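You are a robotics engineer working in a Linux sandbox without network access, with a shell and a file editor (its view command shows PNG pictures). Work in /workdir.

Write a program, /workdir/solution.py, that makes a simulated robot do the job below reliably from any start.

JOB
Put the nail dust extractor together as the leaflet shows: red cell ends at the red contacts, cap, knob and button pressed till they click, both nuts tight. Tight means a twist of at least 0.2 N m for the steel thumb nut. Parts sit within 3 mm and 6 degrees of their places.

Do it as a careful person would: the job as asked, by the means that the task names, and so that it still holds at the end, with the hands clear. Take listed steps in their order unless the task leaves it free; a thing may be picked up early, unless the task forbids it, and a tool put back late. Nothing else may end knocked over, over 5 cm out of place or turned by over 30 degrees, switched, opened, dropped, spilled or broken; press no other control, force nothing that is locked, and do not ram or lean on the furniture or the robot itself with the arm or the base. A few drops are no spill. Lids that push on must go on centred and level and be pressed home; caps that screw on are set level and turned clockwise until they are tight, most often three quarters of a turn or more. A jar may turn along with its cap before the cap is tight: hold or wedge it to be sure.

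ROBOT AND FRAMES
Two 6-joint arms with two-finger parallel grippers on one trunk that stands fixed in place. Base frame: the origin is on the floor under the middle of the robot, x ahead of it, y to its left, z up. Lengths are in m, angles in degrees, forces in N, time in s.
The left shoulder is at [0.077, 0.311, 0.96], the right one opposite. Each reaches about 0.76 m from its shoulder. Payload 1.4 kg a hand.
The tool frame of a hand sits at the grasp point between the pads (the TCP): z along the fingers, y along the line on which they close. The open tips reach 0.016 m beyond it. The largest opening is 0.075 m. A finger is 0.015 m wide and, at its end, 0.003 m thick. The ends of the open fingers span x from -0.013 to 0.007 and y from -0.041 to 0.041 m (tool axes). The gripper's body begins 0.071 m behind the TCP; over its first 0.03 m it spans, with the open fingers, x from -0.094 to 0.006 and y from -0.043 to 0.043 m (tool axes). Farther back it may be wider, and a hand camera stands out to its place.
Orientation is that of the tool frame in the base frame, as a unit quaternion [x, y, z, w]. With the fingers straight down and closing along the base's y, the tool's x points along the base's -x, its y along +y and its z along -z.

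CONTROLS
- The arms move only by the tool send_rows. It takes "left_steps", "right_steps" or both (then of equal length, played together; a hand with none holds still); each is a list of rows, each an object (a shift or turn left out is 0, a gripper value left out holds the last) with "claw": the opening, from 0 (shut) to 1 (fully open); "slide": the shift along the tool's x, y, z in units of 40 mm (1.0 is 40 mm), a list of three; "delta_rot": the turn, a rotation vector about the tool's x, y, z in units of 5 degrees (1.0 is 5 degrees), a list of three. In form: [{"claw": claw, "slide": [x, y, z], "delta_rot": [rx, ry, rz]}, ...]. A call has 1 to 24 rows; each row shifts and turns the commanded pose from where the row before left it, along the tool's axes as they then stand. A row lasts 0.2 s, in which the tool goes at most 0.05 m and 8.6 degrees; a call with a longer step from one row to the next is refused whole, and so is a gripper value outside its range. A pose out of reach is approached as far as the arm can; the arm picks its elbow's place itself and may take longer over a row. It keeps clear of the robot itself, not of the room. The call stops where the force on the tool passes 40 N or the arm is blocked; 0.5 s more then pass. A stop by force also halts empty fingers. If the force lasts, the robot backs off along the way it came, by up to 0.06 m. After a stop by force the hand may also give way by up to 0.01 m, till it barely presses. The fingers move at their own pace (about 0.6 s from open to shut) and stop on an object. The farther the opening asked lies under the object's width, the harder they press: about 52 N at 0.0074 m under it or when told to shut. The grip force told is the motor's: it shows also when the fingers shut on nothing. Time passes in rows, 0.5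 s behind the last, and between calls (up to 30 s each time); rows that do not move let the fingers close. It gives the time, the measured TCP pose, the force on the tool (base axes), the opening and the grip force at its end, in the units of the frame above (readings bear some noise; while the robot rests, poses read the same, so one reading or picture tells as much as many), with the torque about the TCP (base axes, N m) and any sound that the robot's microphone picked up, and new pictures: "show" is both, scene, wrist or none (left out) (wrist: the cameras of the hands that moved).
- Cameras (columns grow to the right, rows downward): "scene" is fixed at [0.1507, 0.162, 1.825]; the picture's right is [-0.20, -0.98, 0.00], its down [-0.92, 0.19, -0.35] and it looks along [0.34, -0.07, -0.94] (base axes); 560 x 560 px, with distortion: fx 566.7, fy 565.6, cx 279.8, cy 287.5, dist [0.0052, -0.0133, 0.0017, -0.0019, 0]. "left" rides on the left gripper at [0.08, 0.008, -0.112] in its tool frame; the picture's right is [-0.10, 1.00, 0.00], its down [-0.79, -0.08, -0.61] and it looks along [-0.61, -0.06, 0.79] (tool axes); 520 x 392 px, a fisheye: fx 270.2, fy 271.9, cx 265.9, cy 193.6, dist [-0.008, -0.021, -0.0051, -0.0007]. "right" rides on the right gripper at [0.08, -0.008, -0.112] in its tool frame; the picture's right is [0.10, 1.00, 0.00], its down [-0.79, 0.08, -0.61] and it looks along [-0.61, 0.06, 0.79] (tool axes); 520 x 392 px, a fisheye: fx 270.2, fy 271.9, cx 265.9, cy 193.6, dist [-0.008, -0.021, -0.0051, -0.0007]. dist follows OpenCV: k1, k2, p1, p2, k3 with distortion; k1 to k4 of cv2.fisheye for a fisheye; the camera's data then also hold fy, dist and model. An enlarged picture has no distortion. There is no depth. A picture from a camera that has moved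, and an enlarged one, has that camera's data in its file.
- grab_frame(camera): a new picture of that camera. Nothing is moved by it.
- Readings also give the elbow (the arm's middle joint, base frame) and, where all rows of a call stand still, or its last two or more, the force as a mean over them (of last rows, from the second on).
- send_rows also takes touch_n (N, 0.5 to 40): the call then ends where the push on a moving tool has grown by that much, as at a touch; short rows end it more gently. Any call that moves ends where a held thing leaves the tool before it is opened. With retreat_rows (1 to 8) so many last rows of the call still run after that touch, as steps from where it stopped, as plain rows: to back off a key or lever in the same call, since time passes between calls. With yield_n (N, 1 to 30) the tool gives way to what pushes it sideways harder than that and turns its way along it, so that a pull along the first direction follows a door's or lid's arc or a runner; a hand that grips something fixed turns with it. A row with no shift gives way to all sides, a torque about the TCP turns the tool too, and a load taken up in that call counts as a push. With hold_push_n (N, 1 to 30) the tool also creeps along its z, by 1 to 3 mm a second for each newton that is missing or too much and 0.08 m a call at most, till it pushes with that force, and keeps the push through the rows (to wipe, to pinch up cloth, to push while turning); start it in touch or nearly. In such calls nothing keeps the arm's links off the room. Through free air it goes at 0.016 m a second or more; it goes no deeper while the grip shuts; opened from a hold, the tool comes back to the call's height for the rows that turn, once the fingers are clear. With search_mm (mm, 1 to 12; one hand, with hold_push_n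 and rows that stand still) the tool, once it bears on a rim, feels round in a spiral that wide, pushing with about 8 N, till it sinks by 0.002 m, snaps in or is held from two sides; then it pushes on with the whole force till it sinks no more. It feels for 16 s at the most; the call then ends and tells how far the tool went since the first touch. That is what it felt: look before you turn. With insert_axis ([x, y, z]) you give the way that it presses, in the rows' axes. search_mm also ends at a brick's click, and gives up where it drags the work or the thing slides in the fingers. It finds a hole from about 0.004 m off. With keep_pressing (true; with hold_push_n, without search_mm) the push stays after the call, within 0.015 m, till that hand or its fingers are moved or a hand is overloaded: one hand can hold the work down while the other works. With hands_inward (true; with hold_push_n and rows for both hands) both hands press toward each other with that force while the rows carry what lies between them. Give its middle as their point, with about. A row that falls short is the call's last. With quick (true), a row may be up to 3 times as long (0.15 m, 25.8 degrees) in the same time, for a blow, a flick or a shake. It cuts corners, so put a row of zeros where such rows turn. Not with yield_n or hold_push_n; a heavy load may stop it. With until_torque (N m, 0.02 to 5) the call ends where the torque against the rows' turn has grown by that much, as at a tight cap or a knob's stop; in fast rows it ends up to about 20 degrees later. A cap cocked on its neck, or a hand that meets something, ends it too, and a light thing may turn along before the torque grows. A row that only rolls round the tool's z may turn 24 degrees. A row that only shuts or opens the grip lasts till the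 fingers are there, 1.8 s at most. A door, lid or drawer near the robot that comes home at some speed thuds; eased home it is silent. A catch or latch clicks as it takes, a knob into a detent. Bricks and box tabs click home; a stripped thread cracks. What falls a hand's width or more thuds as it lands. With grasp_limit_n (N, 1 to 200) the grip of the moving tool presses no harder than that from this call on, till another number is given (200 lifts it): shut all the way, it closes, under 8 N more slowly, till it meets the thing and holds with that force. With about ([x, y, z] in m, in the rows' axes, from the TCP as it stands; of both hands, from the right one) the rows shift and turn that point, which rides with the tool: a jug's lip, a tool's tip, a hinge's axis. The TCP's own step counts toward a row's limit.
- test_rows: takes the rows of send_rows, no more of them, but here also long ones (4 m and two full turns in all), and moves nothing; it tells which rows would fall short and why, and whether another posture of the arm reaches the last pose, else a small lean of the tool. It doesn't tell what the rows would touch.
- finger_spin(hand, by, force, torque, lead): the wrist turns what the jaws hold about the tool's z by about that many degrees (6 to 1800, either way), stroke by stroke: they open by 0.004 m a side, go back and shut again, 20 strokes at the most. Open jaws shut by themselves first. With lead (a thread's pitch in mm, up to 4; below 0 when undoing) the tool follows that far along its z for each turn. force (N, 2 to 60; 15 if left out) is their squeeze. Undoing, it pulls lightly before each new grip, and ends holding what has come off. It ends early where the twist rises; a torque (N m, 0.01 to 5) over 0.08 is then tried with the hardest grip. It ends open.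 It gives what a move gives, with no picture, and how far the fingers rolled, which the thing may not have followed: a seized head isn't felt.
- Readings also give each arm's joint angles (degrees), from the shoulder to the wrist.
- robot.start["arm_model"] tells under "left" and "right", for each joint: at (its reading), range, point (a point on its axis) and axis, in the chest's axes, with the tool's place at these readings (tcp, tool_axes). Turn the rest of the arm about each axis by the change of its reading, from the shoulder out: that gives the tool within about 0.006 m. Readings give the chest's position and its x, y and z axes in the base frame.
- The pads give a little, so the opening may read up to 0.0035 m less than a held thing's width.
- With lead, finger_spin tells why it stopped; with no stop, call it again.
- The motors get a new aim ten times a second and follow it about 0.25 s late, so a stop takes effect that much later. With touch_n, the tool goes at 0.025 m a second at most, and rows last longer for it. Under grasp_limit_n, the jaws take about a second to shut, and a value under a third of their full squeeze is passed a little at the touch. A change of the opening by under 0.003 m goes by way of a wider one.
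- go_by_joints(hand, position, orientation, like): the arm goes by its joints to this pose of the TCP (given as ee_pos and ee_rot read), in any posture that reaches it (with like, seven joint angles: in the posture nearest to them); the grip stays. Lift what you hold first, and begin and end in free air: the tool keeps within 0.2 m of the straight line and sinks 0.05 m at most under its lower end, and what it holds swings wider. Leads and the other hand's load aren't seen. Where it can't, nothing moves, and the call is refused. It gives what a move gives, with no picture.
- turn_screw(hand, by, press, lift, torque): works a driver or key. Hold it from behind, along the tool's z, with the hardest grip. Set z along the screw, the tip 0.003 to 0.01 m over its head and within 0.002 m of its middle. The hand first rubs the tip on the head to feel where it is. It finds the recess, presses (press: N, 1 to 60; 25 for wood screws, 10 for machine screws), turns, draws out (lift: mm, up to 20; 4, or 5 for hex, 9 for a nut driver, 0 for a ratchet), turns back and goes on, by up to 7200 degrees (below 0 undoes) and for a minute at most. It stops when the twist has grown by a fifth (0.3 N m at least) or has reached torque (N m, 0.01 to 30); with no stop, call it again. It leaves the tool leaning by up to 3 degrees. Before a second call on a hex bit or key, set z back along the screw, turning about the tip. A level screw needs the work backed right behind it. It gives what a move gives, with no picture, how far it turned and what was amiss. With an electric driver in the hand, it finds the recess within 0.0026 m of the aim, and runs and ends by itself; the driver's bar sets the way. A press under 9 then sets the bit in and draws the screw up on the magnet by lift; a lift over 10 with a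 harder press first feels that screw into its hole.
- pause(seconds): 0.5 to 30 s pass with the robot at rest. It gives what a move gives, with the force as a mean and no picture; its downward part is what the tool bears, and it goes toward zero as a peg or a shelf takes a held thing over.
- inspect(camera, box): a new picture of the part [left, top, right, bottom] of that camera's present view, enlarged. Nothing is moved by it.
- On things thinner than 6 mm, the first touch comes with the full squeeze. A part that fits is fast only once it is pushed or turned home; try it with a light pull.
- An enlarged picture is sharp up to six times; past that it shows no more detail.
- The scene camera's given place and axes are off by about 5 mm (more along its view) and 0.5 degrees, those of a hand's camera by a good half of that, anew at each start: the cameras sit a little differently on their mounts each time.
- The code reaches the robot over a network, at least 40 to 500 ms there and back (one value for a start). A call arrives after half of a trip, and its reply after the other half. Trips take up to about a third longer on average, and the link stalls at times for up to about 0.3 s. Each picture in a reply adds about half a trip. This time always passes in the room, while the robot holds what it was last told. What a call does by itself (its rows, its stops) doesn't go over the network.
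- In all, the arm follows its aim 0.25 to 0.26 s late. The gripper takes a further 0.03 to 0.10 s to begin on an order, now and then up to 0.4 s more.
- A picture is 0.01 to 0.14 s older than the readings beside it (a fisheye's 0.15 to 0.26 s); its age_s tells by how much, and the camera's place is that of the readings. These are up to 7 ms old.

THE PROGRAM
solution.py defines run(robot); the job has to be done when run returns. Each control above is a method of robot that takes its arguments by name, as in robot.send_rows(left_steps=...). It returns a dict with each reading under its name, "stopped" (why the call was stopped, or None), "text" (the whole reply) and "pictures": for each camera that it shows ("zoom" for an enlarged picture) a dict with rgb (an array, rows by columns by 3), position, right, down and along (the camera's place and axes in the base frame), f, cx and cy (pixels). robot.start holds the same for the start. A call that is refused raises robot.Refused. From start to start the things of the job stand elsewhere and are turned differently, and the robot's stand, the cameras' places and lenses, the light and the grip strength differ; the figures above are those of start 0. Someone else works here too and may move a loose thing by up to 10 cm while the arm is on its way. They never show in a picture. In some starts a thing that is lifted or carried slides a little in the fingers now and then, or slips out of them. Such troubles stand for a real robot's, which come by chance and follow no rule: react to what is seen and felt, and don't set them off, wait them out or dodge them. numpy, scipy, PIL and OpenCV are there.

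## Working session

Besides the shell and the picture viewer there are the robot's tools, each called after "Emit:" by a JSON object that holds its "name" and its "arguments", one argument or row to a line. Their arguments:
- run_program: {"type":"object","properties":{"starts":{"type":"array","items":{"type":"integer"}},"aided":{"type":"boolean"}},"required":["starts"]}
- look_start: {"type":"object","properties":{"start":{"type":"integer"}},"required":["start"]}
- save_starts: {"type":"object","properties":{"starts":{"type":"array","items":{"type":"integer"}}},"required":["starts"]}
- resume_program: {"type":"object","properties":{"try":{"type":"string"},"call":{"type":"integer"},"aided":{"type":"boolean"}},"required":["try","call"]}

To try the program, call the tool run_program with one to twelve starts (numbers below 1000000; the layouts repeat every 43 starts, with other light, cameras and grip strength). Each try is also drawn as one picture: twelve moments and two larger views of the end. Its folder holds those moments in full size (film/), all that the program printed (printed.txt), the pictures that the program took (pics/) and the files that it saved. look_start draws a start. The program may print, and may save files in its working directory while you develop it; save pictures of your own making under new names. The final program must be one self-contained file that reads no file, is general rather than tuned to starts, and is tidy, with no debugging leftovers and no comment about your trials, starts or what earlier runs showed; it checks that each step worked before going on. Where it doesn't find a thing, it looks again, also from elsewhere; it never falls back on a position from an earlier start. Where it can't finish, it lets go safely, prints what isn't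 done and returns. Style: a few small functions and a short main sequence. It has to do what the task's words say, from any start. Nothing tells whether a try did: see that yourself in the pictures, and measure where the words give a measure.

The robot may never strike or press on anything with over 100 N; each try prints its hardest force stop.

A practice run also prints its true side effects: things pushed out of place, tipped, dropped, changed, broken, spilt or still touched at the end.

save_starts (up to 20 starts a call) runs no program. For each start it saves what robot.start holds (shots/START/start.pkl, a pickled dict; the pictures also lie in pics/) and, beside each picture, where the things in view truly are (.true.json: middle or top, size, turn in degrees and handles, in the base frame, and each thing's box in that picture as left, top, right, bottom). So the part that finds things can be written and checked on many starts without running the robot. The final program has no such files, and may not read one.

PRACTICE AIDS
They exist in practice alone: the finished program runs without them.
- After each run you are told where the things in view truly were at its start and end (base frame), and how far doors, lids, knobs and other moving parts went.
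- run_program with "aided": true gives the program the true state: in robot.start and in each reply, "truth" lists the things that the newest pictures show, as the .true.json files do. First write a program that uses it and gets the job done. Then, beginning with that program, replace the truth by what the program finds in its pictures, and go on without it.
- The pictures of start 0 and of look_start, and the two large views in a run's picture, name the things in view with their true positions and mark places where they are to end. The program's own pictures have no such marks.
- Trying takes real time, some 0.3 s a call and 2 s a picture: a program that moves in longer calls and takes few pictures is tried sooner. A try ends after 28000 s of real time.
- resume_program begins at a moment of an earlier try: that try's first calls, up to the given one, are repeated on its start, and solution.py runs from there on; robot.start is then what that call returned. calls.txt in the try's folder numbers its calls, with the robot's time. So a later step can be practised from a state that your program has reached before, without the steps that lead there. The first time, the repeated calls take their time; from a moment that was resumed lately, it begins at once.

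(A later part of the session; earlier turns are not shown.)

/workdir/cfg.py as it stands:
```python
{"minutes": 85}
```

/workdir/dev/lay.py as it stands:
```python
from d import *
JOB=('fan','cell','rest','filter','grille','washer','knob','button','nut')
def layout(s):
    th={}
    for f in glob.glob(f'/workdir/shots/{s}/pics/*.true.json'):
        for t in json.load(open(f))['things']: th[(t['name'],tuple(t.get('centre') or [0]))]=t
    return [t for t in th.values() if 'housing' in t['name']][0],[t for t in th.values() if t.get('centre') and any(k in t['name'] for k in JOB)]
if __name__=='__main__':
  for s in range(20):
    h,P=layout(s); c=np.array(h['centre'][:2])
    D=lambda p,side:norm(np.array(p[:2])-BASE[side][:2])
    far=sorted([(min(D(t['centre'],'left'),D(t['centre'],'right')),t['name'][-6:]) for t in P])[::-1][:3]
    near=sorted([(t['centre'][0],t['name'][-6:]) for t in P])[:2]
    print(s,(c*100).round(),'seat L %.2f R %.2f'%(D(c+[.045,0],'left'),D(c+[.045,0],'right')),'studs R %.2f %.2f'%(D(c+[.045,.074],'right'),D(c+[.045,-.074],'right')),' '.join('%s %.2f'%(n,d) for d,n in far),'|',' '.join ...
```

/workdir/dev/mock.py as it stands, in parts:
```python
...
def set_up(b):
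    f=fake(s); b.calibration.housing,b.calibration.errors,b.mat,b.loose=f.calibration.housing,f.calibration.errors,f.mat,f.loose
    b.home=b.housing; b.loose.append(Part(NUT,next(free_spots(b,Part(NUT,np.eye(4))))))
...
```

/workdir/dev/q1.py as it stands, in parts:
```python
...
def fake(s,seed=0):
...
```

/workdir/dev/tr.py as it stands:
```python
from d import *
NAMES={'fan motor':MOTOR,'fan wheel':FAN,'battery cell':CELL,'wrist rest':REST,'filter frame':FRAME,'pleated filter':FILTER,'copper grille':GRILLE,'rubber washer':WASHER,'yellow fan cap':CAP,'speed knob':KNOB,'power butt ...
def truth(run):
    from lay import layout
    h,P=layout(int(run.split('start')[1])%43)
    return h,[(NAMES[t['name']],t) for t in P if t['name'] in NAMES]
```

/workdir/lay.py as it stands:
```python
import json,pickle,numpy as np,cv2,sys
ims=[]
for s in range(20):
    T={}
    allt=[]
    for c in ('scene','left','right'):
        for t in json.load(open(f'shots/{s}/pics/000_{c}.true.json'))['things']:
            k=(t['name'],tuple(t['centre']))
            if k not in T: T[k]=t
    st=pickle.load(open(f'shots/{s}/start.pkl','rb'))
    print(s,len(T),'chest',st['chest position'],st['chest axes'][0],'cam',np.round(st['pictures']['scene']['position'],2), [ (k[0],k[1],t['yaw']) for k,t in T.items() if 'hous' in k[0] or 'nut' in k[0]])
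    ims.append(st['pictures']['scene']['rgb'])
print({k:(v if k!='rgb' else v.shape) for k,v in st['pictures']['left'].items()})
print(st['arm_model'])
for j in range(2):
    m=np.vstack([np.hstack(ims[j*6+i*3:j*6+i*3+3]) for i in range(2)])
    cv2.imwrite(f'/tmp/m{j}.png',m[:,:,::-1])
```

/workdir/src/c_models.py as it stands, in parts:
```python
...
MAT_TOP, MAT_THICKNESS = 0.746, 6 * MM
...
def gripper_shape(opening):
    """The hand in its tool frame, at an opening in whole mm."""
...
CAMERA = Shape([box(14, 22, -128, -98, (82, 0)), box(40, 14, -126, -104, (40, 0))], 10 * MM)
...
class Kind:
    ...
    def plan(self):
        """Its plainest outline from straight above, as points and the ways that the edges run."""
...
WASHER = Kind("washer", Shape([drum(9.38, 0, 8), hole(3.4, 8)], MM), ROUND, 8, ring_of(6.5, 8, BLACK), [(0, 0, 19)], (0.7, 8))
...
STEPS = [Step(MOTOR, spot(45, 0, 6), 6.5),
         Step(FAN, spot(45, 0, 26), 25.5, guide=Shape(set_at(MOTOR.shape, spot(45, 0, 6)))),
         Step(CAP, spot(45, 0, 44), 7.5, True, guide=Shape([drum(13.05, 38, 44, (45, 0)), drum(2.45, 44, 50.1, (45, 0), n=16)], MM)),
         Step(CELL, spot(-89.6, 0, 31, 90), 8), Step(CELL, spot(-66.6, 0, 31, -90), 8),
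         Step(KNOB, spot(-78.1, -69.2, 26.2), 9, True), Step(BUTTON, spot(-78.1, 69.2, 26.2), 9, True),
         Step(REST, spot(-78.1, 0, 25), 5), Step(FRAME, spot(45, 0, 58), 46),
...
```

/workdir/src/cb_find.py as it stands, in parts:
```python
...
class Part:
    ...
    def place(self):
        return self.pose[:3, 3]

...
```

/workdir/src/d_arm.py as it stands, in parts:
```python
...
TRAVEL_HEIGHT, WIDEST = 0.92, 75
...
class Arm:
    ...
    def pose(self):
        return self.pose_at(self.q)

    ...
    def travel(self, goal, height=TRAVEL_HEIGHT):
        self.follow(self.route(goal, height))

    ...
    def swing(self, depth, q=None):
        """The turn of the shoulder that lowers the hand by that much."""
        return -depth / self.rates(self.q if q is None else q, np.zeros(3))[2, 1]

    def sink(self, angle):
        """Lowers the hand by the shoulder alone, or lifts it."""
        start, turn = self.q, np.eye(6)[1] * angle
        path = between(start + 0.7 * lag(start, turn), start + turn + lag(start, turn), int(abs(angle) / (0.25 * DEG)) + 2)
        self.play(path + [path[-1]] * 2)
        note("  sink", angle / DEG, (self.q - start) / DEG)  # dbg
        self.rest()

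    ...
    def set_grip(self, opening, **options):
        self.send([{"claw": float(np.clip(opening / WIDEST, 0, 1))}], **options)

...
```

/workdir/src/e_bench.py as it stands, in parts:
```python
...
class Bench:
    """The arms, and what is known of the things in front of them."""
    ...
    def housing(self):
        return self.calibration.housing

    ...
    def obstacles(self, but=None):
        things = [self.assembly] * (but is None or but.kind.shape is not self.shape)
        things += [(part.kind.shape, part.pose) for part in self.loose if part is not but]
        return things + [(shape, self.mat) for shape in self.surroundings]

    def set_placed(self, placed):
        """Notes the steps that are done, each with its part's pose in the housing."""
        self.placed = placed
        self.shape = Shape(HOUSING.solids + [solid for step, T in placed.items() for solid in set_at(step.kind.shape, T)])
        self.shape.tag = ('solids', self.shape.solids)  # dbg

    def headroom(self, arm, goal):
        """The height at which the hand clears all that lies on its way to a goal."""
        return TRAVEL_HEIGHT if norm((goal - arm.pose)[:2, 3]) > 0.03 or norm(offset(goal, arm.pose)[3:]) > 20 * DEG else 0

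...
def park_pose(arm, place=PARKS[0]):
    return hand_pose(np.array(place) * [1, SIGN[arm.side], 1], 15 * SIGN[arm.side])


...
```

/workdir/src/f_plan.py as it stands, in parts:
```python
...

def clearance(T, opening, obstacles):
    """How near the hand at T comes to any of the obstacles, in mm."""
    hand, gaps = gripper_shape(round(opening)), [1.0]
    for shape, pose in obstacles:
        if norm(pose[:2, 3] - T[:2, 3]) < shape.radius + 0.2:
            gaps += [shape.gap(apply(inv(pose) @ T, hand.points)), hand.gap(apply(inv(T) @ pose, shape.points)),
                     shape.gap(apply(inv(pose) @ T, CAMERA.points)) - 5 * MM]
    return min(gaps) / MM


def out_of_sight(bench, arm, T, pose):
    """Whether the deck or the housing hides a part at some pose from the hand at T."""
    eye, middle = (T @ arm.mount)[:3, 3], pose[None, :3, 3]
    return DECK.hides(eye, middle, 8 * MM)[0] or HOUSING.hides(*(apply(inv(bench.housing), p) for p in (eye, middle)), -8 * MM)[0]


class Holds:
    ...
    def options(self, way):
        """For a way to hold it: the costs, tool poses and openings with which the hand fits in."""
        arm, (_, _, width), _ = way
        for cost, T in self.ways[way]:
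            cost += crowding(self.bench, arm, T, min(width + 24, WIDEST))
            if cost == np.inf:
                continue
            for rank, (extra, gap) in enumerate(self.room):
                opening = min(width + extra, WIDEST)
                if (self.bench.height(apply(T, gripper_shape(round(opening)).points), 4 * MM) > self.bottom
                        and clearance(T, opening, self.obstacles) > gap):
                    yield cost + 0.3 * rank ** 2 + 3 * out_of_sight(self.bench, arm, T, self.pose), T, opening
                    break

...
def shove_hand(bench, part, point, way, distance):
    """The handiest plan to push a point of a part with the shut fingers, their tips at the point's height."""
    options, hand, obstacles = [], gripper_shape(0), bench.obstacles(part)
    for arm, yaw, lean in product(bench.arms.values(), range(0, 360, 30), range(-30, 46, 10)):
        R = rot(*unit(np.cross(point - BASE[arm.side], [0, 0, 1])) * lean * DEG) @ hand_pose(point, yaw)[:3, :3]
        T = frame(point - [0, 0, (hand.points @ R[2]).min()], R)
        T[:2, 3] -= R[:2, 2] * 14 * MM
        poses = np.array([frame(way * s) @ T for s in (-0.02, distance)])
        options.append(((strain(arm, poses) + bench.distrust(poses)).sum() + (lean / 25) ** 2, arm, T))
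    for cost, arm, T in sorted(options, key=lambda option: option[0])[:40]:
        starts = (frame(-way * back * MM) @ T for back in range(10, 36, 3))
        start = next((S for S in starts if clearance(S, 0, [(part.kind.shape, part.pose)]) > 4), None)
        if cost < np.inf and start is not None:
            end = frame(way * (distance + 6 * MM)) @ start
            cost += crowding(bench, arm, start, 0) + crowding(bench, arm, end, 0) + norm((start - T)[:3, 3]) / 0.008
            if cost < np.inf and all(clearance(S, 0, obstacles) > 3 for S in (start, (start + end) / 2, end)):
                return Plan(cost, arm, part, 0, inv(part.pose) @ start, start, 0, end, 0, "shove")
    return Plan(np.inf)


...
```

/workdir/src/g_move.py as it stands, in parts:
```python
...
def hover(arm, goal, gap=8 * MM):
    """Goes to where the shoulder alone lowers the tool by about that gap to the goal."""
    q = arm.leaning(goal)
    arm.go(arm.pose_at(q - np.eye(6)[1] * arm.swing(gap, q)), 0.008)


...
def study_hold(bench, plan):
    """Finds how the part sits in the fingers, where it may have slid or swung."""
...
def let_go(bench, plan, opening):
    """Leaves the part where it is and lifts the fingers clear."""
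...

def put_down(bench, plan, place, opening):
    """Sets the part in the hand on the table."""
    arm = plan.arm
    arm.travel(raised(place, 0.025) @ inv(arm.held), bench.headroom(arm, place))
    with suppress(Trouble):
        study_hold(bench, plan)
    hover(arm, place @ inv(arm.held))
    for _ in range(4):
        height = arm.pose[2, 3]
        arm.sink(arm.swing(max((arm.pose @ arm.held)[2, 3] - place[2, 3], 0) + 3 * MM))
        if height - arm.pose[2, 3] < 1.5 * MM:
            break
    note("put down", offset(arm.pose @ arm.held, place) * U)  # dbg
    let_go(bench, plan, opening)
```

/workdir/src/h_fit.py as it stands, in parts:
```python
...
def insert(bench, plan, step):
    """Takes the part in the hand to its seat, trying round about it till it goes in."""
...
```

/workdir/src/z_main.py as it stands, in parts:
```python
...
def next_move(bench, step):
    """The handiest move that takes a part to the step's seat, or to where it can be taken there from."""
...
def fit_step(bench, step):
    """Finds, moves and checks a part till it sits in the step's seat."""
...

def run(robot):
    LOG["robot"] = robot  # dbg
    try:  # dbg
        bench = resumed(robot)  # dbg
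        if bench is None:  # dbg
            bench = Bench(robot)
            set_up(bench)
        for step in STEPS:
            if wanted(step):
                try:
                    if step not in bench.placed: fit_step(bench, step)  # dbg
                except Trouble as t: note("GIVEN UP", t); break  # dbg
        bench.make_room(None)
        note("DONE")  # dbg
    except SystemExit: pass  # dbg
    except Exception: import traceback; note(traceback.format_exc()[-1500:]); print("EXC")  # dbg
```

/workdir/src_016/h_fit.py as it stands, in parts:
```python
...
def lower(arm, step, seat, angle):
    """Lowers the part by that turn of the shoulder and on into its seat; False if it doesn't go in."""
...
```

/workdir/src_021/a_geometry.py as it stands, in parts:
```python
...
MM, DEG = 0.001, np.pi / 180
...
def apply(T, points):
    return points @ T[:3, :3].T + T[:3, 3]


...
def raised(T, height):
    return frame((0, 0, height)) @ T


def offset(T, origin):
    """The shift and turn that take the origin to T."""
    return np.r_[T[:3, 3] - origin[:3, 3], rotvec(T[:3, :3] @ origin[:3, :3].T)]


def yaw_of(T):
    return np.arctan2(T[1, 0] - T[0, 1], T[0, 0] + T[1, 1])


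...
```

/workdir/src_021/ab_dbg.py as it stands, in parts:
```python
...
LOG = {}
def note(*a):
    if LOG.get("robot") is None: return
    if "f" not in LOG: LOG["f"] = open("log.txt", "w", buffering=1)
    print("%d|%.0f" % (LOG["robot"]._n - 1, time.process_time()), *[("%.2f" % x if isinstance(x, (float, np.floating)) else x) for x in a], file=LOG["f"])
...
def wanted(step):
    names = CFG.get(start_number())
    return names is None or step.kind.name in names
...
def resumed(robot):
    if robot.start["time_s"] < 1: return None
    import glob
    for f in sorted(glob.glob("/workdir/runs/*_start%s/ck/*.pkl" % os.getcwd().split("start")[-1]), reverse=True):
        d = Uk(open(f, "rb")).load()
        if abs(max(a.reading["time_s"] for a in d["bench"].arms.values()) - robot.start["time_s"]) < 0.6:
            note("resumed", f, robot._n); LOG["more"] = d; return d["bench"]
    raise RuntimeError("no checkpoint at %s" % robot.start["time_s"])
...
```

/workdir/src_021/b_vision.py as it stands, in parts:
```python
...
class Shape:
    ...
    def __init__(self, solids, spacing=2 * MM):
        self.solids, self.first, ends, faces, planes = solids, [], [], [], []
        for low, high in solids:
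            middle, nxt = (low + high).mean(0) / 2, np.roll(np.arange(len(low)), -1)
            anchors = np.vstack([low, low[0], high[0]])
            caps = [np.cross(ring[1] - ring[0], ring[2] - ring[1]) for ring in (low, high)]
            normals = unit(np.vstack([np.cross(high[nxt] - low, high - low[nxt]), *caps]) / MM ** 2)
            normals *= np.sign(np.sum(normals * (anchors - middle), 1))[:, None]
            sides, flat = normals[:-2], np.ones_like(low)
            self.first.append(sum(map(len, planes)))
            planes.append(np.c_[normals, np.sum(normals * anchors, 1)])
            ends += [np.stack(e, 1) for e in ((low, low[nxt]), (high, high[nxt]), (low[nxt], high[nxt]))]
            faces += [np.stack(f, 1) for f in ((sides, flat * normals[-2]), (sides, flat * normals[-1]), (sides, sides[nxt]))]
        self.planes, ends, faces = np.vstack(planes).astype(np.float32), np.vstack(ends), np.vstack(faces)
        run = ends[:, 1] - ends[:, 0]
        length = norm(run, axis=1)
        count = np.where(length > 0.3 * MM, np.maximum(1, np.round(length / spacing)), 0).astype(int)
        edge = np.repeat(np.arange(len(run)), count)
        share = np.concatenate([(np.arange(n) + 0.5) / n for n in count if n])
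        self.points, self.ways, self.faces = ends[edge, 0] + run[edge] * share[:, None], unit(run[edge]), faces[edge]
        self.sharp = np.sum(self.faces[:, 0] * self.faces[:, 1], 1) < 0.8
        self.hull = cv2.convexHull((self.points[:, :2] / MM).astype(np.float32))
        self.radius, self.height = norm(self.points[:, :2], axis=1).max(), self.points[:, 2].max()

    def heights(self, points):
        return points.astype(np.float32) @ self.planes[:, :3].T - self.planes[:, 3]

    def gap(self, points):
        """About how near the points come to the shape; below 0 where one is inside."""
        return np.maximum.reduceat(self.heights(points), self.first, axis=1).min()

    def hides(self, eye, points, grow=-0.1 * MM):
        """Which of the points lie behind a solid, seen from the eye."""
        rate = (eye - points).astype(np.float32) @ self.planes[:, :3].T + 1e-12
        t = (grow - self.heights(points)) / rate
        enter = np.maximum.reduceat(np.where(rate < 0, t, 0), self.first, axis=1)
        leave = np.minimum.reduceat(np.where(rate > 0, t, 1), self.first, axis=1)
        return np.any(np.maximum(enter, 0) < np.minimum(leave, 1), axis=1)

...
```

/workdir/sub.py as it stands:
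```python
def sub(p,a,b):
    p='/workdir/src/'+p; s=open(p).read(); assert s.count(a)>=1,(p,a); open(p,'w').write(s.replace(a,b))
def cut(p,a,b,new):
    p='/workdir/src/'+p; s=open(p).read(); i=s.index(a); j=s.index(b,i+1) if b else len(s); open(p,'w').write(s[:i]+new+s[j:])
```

```bash
cd /workdir; cat > /tmp/e.py <<'E'
from sub import sub, cut
cut('g_move.py','def put_down',None,'''def lower(arm, height):
    """Lowers the part in the hand towards a height till it bears on something."""
    for _ in range(4):
        before = arm.pose[2, 3]
        arm.sink(arm.swing(max((arm.pose @ arm.held)[2, 3] - height, 0) + 3 * MM))
        if before - arm.pose[2, 3] < 1.5 * MM:
            break


def put_down(bench, plan, place, opening):
    """Sets the part in the hand on the table."""
    arm = plan.arm
    arm.travel(raised(place, 0.025) @ inv(arm.held), bench.headroom(arm, place))
    with suppress(Trouble):
        study_hold(bench, plan)
    hover(arm, place @ inv(arm.held))
    lower(arm, place[2, 3])
    note("put down", offset(arm.pose @ arm.held, place) * U)  # dbg
    let_go(bench, plan, opening)
''')
cut('z_main.py','def run(robot)',None,'''def stand_clear(bench):
    """Sets down what a hand still holds, and parks both hands open."""
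    for arm in bench.arms.values():
        with suppress(Trouble):
            if arm.load:
                lower(arm, MAT_TOP)
        with suppress(Trouble):
            if arm.load:
                arm.load = None
                arm.set_grip(arm.opening + 12)
            arm.travel(park_pose(arm))
            arm.set_grip(WIDEST)


def run(robot):
    LOG["robot"] = robot  # dbg
    bench, steps = Bench(robot), list(STEPS)
    old = resumed(robot); bench = old or bench; steps = [step for step in steps if wanted(step) and step not in bench.placed]  # dbg
    try:
        if old is None:  # dbg
         set_up(bench)  # undbg
        while steps:
            fit_step(bench, steps[0])
            steps.pop(0)
        print("The extractor is put together.")
    except Trouble as trouble:
        note("GIVEN UP", trouble)  # dbg
        print(f"Stopped, as {trouble}. Not done: {', '.join(step.kind.name for step in steps)}.")
    except SystemExit: return  # dbg
    except Exception: import traceback; note(traceback.format_exc()[-1500:]); print("EXC"); return  # dbg
    stand_clear(bench)
    note("DONE", robot.pause(seconds=0.5)["time_s"])  # dbg
''')
E
PYTHONPATH=. python /tmp/e.py; cat build.py
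```

```text
import glob,sys,re
final=sys.argv[1:]==['final']
text='\n\n\n'.join(open(f).read().strip('\n') for f in sorted(glob.glob('/workdir/src/*.py')) if not(final and 'dbg' in f))+'\n'
if final: text=re.sub(r'\n{4,}','\n\n\n',''.join(l for l in text.splitlines(True) if not l.rstrip().endswith('# dbg')))
open('/workdir/solution.py','w').write(text); compile(text,'s','exec'); print(text.count('\n'),'lines')
```

```bash
cd /workdir/dev; export OPENBLAS_NUM_THREADS=1; (timeout 540 python q1.py 22 31 21 23 24 25 > /tmp/m1.txt 2>&1 &  timeout 540 python q1.py 41 5 26 27 29 30 > /tmp/m2.txt 2>&1; wait); cat /tmp/m1.txt /tmp/m2.txt
```

```text
22 8s 
31 253s but: se7r40(24s) | was: se8r5(112s) | was: sh4r10 se6r10(106s)
21 136s mot: sh7l10 re6l20 se0l0(11s) | but: se10r20(29s) | was: re7r25 se1r5(77s)
23 8s fil: se5l35(0s)
24 10s cel: se4r15(1s)
25 21s cel: re7r15 se2l15(14s) | fil: se8r45K(1s)
41 399s but: se5l10(2s) | was: re7r25 se1r10(234s) | was: se10r15(149s)
5 53s gri: re6r15 se3r35(1s) | was: sh11l30H[-12. -23.  -8.] se4l40(26s) | nut: re6r10 se3l25(19s)
26 43s was: se4r0(13s)
27 32s cel: re3l10 se0r5(5s) | cel: se4l5(1s) | was: sh3r0 se4r20(18s)
```

```bash
cd /workdir; python - <<'E'
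s=open('src/z_main.py').read()
s=s.replace("""        if old is None:  # dbg
         set_up(bench)  # undbg
""","""        set_up(bench)
""").replace("    try:\n        set_up(bench)","    if old: globals()['set_up'] = lambda b: None  # dbg\n    try:\n        set_up(bench)")
open('src/z_main.py','w').write(s)
E
python build.py; cd dev; export OPENBLAS_NUM_THREADS=1; cat > /tmp/p.py <<'E'
import sys; sys.path.insert(0,'/workdir/dev')
from q1 import *
import cProfile,pstats
b=fake(41)
for step in STEPS:
    if step.kind is WASHER: break
    b.loose.remove([p for p in b.loose if p.kind is step.kind][0]); b.set_placed({**b.placed,step:step.seat})
print([(p.kind.name,p.place) for p in b.loose], b.housing[:3,3], yaw_of(b.housing)/DEG)
import signal
def h(*a): raise KeyboardInterrupt
signal.signal(signal.SIGALRM,h); signal.alarm(60)
pr=cProfile.Profile(); pr.enable()
try: pl=next_move(b,step); print(pl.cost)
except KeyboardInterrupt: pass
pr.disable(); pstats.Stats(pr).sort_stats('cumtime').print_stats(22)
E
timeout 200 python /tmp/p.py | cut -c1-150 | grep -v "^$"
```

```text
2102 lines
[('washer', array([ 0.18, -0.14,  0.74])), ('washer', array([0.19, 0.06, 0.74])), ('nut', array([ 0.33, -0.19,  0.75]))] [ 0.37 -0.05  0.75] 0.0
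         2451179 function calls (2440979 primitive calls) in 60.004 seconds
   Ordered by: cumulative time
   List reduced from 174 to 22 due to restriction <22>
   ncalls  tottime  percall  cumtime  percall filename:lineno(function)
        1    0.000    0.000   60.004   60.004 /workdir/solution.py:1984(next_move)
11332/1172    0.027    0.000   59.846    0.051 {built-in method builtins.min}
      568    0.002    0.000   59.845    0.105 /workdir/solution.py:1360(best)
      420    0.053    0.000   59.841    0.142 /workdir/solution.py:1346(options)
        9    0.002    0.000   59.367    6.596 /workdir/solution.py:1384(plan_move)
     3204    0.358    0.000   56.662    0.018 /workdir/solution.py:1304(clearance)
    37517    1.382    0.000   53.632    0.001 /workdir/solution.py:277(gap)
        1    0.000    0.000   53.509   53.509 /workdir/solution.py:1440(plan_rest)
    38465   32.152    0.001   32.152    0.001 {method 'reduceat' of 'numpy.ufunc' objects}
    37991   19.480    0.001   19.675    0.001 /workdir/solution.py:274(heights)
        3    0.000    0.000    6.438    2.146 /workdir/solution.py:1996(<genexpr>)
     1658    0.011    0.000    2.591    0.002 /workdir/solution.py:1298(crowding)
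     8290    0.030    0.000    2.490    0.000 /workdir/solution.py:1300(<genexpr>)
    53048    1.706    0.000    1.706    0.000 /workdir/solution.py:48(apply)
     7080    0.155    0.000    1.449    0.000 /workdir/solution.py:863(joints)
     7080    0.362    0.000    0.625    0.000 /workdir/solution.py:105(inverse)
     6632    0.175    0.000    0.585    0.000 /workdir/solution.py:98(forward)
    74104    0.503    0.000    0.503    0.000 {method 'reduce' of 'numpy.ufunc' objects}
    55452    0.067    0.000    0.497    0.000 {method 'min' of 'numpy.ndarray' objects}
        2    0.000    0.000    0.484    0.242 /workdir/solution.py:1335(least)
```

```bash
cd /workdir; cat > /tmp/e.py <<'E'
from sub import sub, cut
sub('b_vision.py','''        self.radius, self.height = norm(self.points[:, :2], axis=1).max(), self.points[:, 2].max()
''','''        self.radius, self.height = norm(self.points[:, :2], axis=1).max(), self.points[:, 2].max()
        self.bounds = ends.min((0, 1)), ends.max((0, 1))
''')
cut('b_vision.py','    def gap(self, points):','    def hides','''    def gap(self, points, most=0.016):
        """About how near the points come to the shape, up to a limit; below 0 where one is inside."""
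        points = points[np.all((points > self.bounds[0] - most) & (points < self.bounds[1] + most), axis=1)]
        return np.maximum.reduceat(self.heights(points), self.first, axis=1).min(initial=most)

''')
E
PYTHONPATH=. python /tmp/e.py; python build.py; cd dev; export OPENBLAS_NUM_THREADS=1; timeout 200 python /tmp/p.py | cut -c1-150 | grep -v "^$" | head -22
```

```text
2104 lines
[('washer', array([ 0.18, -0.14,  0.74])), ('washer', array([0.19, 0.06, 0.74])), ('nut', array([ 0.33, -0.19,  0.75]))] [ 0.37 -0.05  0.75] 0.0
         9347216 function calls (9312413 primitive calls) in 60.000 seconds
   Ordered by: cumulative time
   List reduced from 175 to 22 due to restriction <22>
   ncalls  tottime  percall  cumtime  percall filename:lineno(function)
        2    0.003    0.002  109.644   54.822 /workdir/solution.py:1442(plan_rest)
     3052    0.008    0.000   64.401    0.021 /workdir/solution.py:1362(best)
       55    0.011    0.000   60.646    1.103 /workdir/solution.py:1386(plan_move)
43474/8712    0.077    0.000   59.123    0.007 {built-in method builtins.min}
     2761    0.146    0.000   59.107    0.021 /workdir/solution.py:1348(options)
    11715    0.954    0.000   48.117    0.004 /workdir/solution.py:1306(clearance)
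   134741    6.891    0.000   38.362    0.000 /workdir/solution.py:278(gap)
   142378   18.861    0.000   18.861    0.000 {method 'reduceat' of 'numpy.ufunc' objects}
     5387    0.038    0.000    9.293    0.002 /workdir/solution.py:1300(crowding)
    26935    0.105    0.000    8.907    0.000 /workdir/solution.py:1302(<genexpr>)
   397990    6.232    0.000    6.232    0.000 {method 'reduce' of 'numpy.ufunc' objects}
138560/138559    5.945    0.000    6.189    0.000 /workdir/solution.py:275(heights)
   193319    5.960    0.000    5.960    0.000 /workdir/solution.py:48(apply)
    23788    0.569    0.000    5.331    0.000 /workdir/solution.py:865(joints)
```

```bash
cd /workdir; cat > /tmp/e.py <<'E'
from sub import sub, cut
cut('f_plan.py','def clearance(','def out_of_sight','''def clears(T, opening, obstacles, gap):
    """Whether the hand at T keeps so many mm from all of the obstacles."""
    hand = gripper_shape(round(opening))
    for shape, pose in obstacles:
        if norm(pose[:2, 3] - T[:2, 3]) < shape.radius + 0.2:
            place = inv(pose) @ T
            for solid, other, P, room in (shape, hand, place, gap), (hand, shape, inv(place), gap), (shape, CAMERA, place, gap + 5):
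                if solid.gap(apply(P, other.points), room * MM) < 0.99 * room * MM:
                    return False
    return True


''')
sub('f_plan.py','clearance(T, opening, self.obstacles) > gap','clears(T, opening, self.obstacles, gap)')
sub('f_plan.py','clearance(S, 0, [(part.kind.shape, part.pose)]) > 4','clears(S, 0, [(part.kind.shape, part.pose)], 4)')
sub('f_plan.py','clearance(S, 0, obstacles) > 3','clears(S, 0, obstacles, 3)')
E
PYTHONPATH=. python /tmp/e.py; python build.py; grep -n clearance src/*.py dev/*.py | head; cd dev; export OPENBLAS_NUM_THREADS=1; timeout 200 python /tmp/p.py | cut -c1-150 | grep -v "^$" | head -18
```

```text
2106 lines
[('washer', array([ 0.18, -0.14,  0.74])), ('washer', array([0.19, 0.06, 0.74])), ('nut', array([ 0.33, -0.19,  0.75]))] [ 0.37 -0.05  0.75] 0.0
6.567030730379453
         6493250 function calls (6465832 primitive calls) in 29.359 seconds
   Ordered by: cumulative time
   List reduced from 177 to 22 due to restriction <22>
   ncalls  tottime  percall  cumtime  percall filename:lineno(function)
        1    0.000    0.000   29.359   29.359 /workdir/solution.py:1988(next_move)
     3737    0.009    0.000   28.376    0.008 /workdir/solution.py:1364(best)
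38198/10820    0.053    0.000   28.373    0.003 {built-in method builtins.min}
     3301    0.147    0.000   28.355    0.009 /workdir/solution.py:1350(options)
        2    0.004    0.002   28.169   14.084 /workdir/solution.py:1444(plan_rest)
       68    0.015    0.000   28.012    0.412 /workdir/solution.py:1388(plan_move)
    14229    0.296    0.000   16.133    0.001 /workdir/solution.py:1306(clears)
    39659    1.955    0.000   13.315    0.000 /workdir/solution.py:278(gap)
     6295    0.035    0.000    9.804    0.002 /workdir/solution.py:1300(crowding)
    31475    0.110    0.000    9.375    0.000 /workdir/solution.py:1302(<genexpr>)
    48825    6.787    0.000    6.787    0.000 {method 'reduceat' of 'numpy.ufunc' objects}
    27804    0.576    0.000    5.521    0.000 /workdir/solution.py:865(joints)
```

```bash
cd /workdir/dev; export OPENBLAS_NUM_THREADS=1; (timeout 400 python q1.py 28 29 30 31 32 33 34 20 > /tmp/m1.txt 2>&1 &  timeout 400 python q1.py 35 36 37 38 39 40 41 42 > /tmp/m2.txt 2>&1; wait); cat /tmp/m1.txt /tmp/m2.txt
```

```text
28 12s cap: se5l45(0s) | fra: se5l45(0s) | fil: se6r45K(2s) | fil: FAIL(7s) | nut: se7l45(1s)
29 8s was: re7r5 se2r20(5s)
30 6s mot: re6l20 se1l15(2s) | cel: se4l5(0s)
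31 32s but: se7r40(6s) | was: se8r5(10s) | was: sh4r10 se6r10(13s)
32 5s mot: se4l15(0s)
33 7s fil: se5r35K(1s) | fil: se6l45K(1s) | was: sh11l30H[-12. -23.  -8.] se4l35(3s) | nut: se5r40(0s)
34 2s fil: se5r40(0s) | nut: se5r40(0s)
20 7s cel: re6r5K se2l10(3s)
35 10s cel: se8r30(7s) | cel: se4r15(0s) | wri: se4r25(0s)
36 3s was: se5r10(0s)
37 6s cel: se4r30(0s) | fil: re6r25 se2l30(1s) | fil: sh10l40 se5l40(3s) | gri: re8r30 se4l45(1s) | nut: se5l35(0s) | nut: se5r40(0s)
38 3s 
39 3s nut: se4r35(1s)
40 2s gri: se4r45(0s)
41 46s but: se5l10(1s) | was: re7r25 se1r10(22s) | was: se10r15(20s)
42 8s cel: re5r10K se2r10(4s)
```

```bash
cd /workdir; echo '{"minutes": 100}' > cfg.py; python build.py; cp -r src src_022; cd dev; export OPENBLAS_NUM_THREADS=1; timeout 300 python mock.py 25
```

```text
2106 lines
The extractor is put together.
Traceback (most recent call last):
  File "/workdir/dev/mock.py", line 55, in <module>
    S.run(robot)
    ~~~~~^^^^^^^
  File "/workdir/solution.py", line 2106, in run
    note("DONE", robot.pause(seconds=0.5)["time_s"])  # dbg
                 ^^^^^^^^^^^
AttributeError: 'R' object has no attribute 'pause'
```

```bash
cd /workdir; sed -i 's/note("DONE", robot.pause(seconds=0.5)\["time_s"\])/note("DONE", bench.arms["right"].reading["time_s"])/' src/z_main.py; python build.py; tail -22 solution.py
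```

```text
2106 lines
            arm.travel(park_pose(arm))
            arm.set_grip(WIDEST)


def run(robot):
    LOG["robot"] = robot  # dbg
    bench, steps = Bench(robot), list(STEPS)
    old = resumed(robot); bench = old or bench; steps = [step for step in steps if wanted(step) and step not in bench.placed]  # dbg
    if old: globals()['set_up'] = lambda b: None  # dbg
    try:
        set_up(bench)
        while steps:
            fit_step(bench, steps[0])
            steps.pop(0)
        print("The extractor is put together.")
    except Trouble as trouble:
        note("GIVEN UP", trouble)  # dbg
        print(f"Stopped, as {trouble}. Not done: {', '.join(step.kind.name for step in steps)}.")
    except SystemExit: return  # dbg
    except Exception: import traceback; note(traceback.format_exc()[-1500:]); print("EXC"); return  # dbg
    stand_clear(bench)
    note("DONE", bench.arms["right"].reading["time_s"])  # dbg
```

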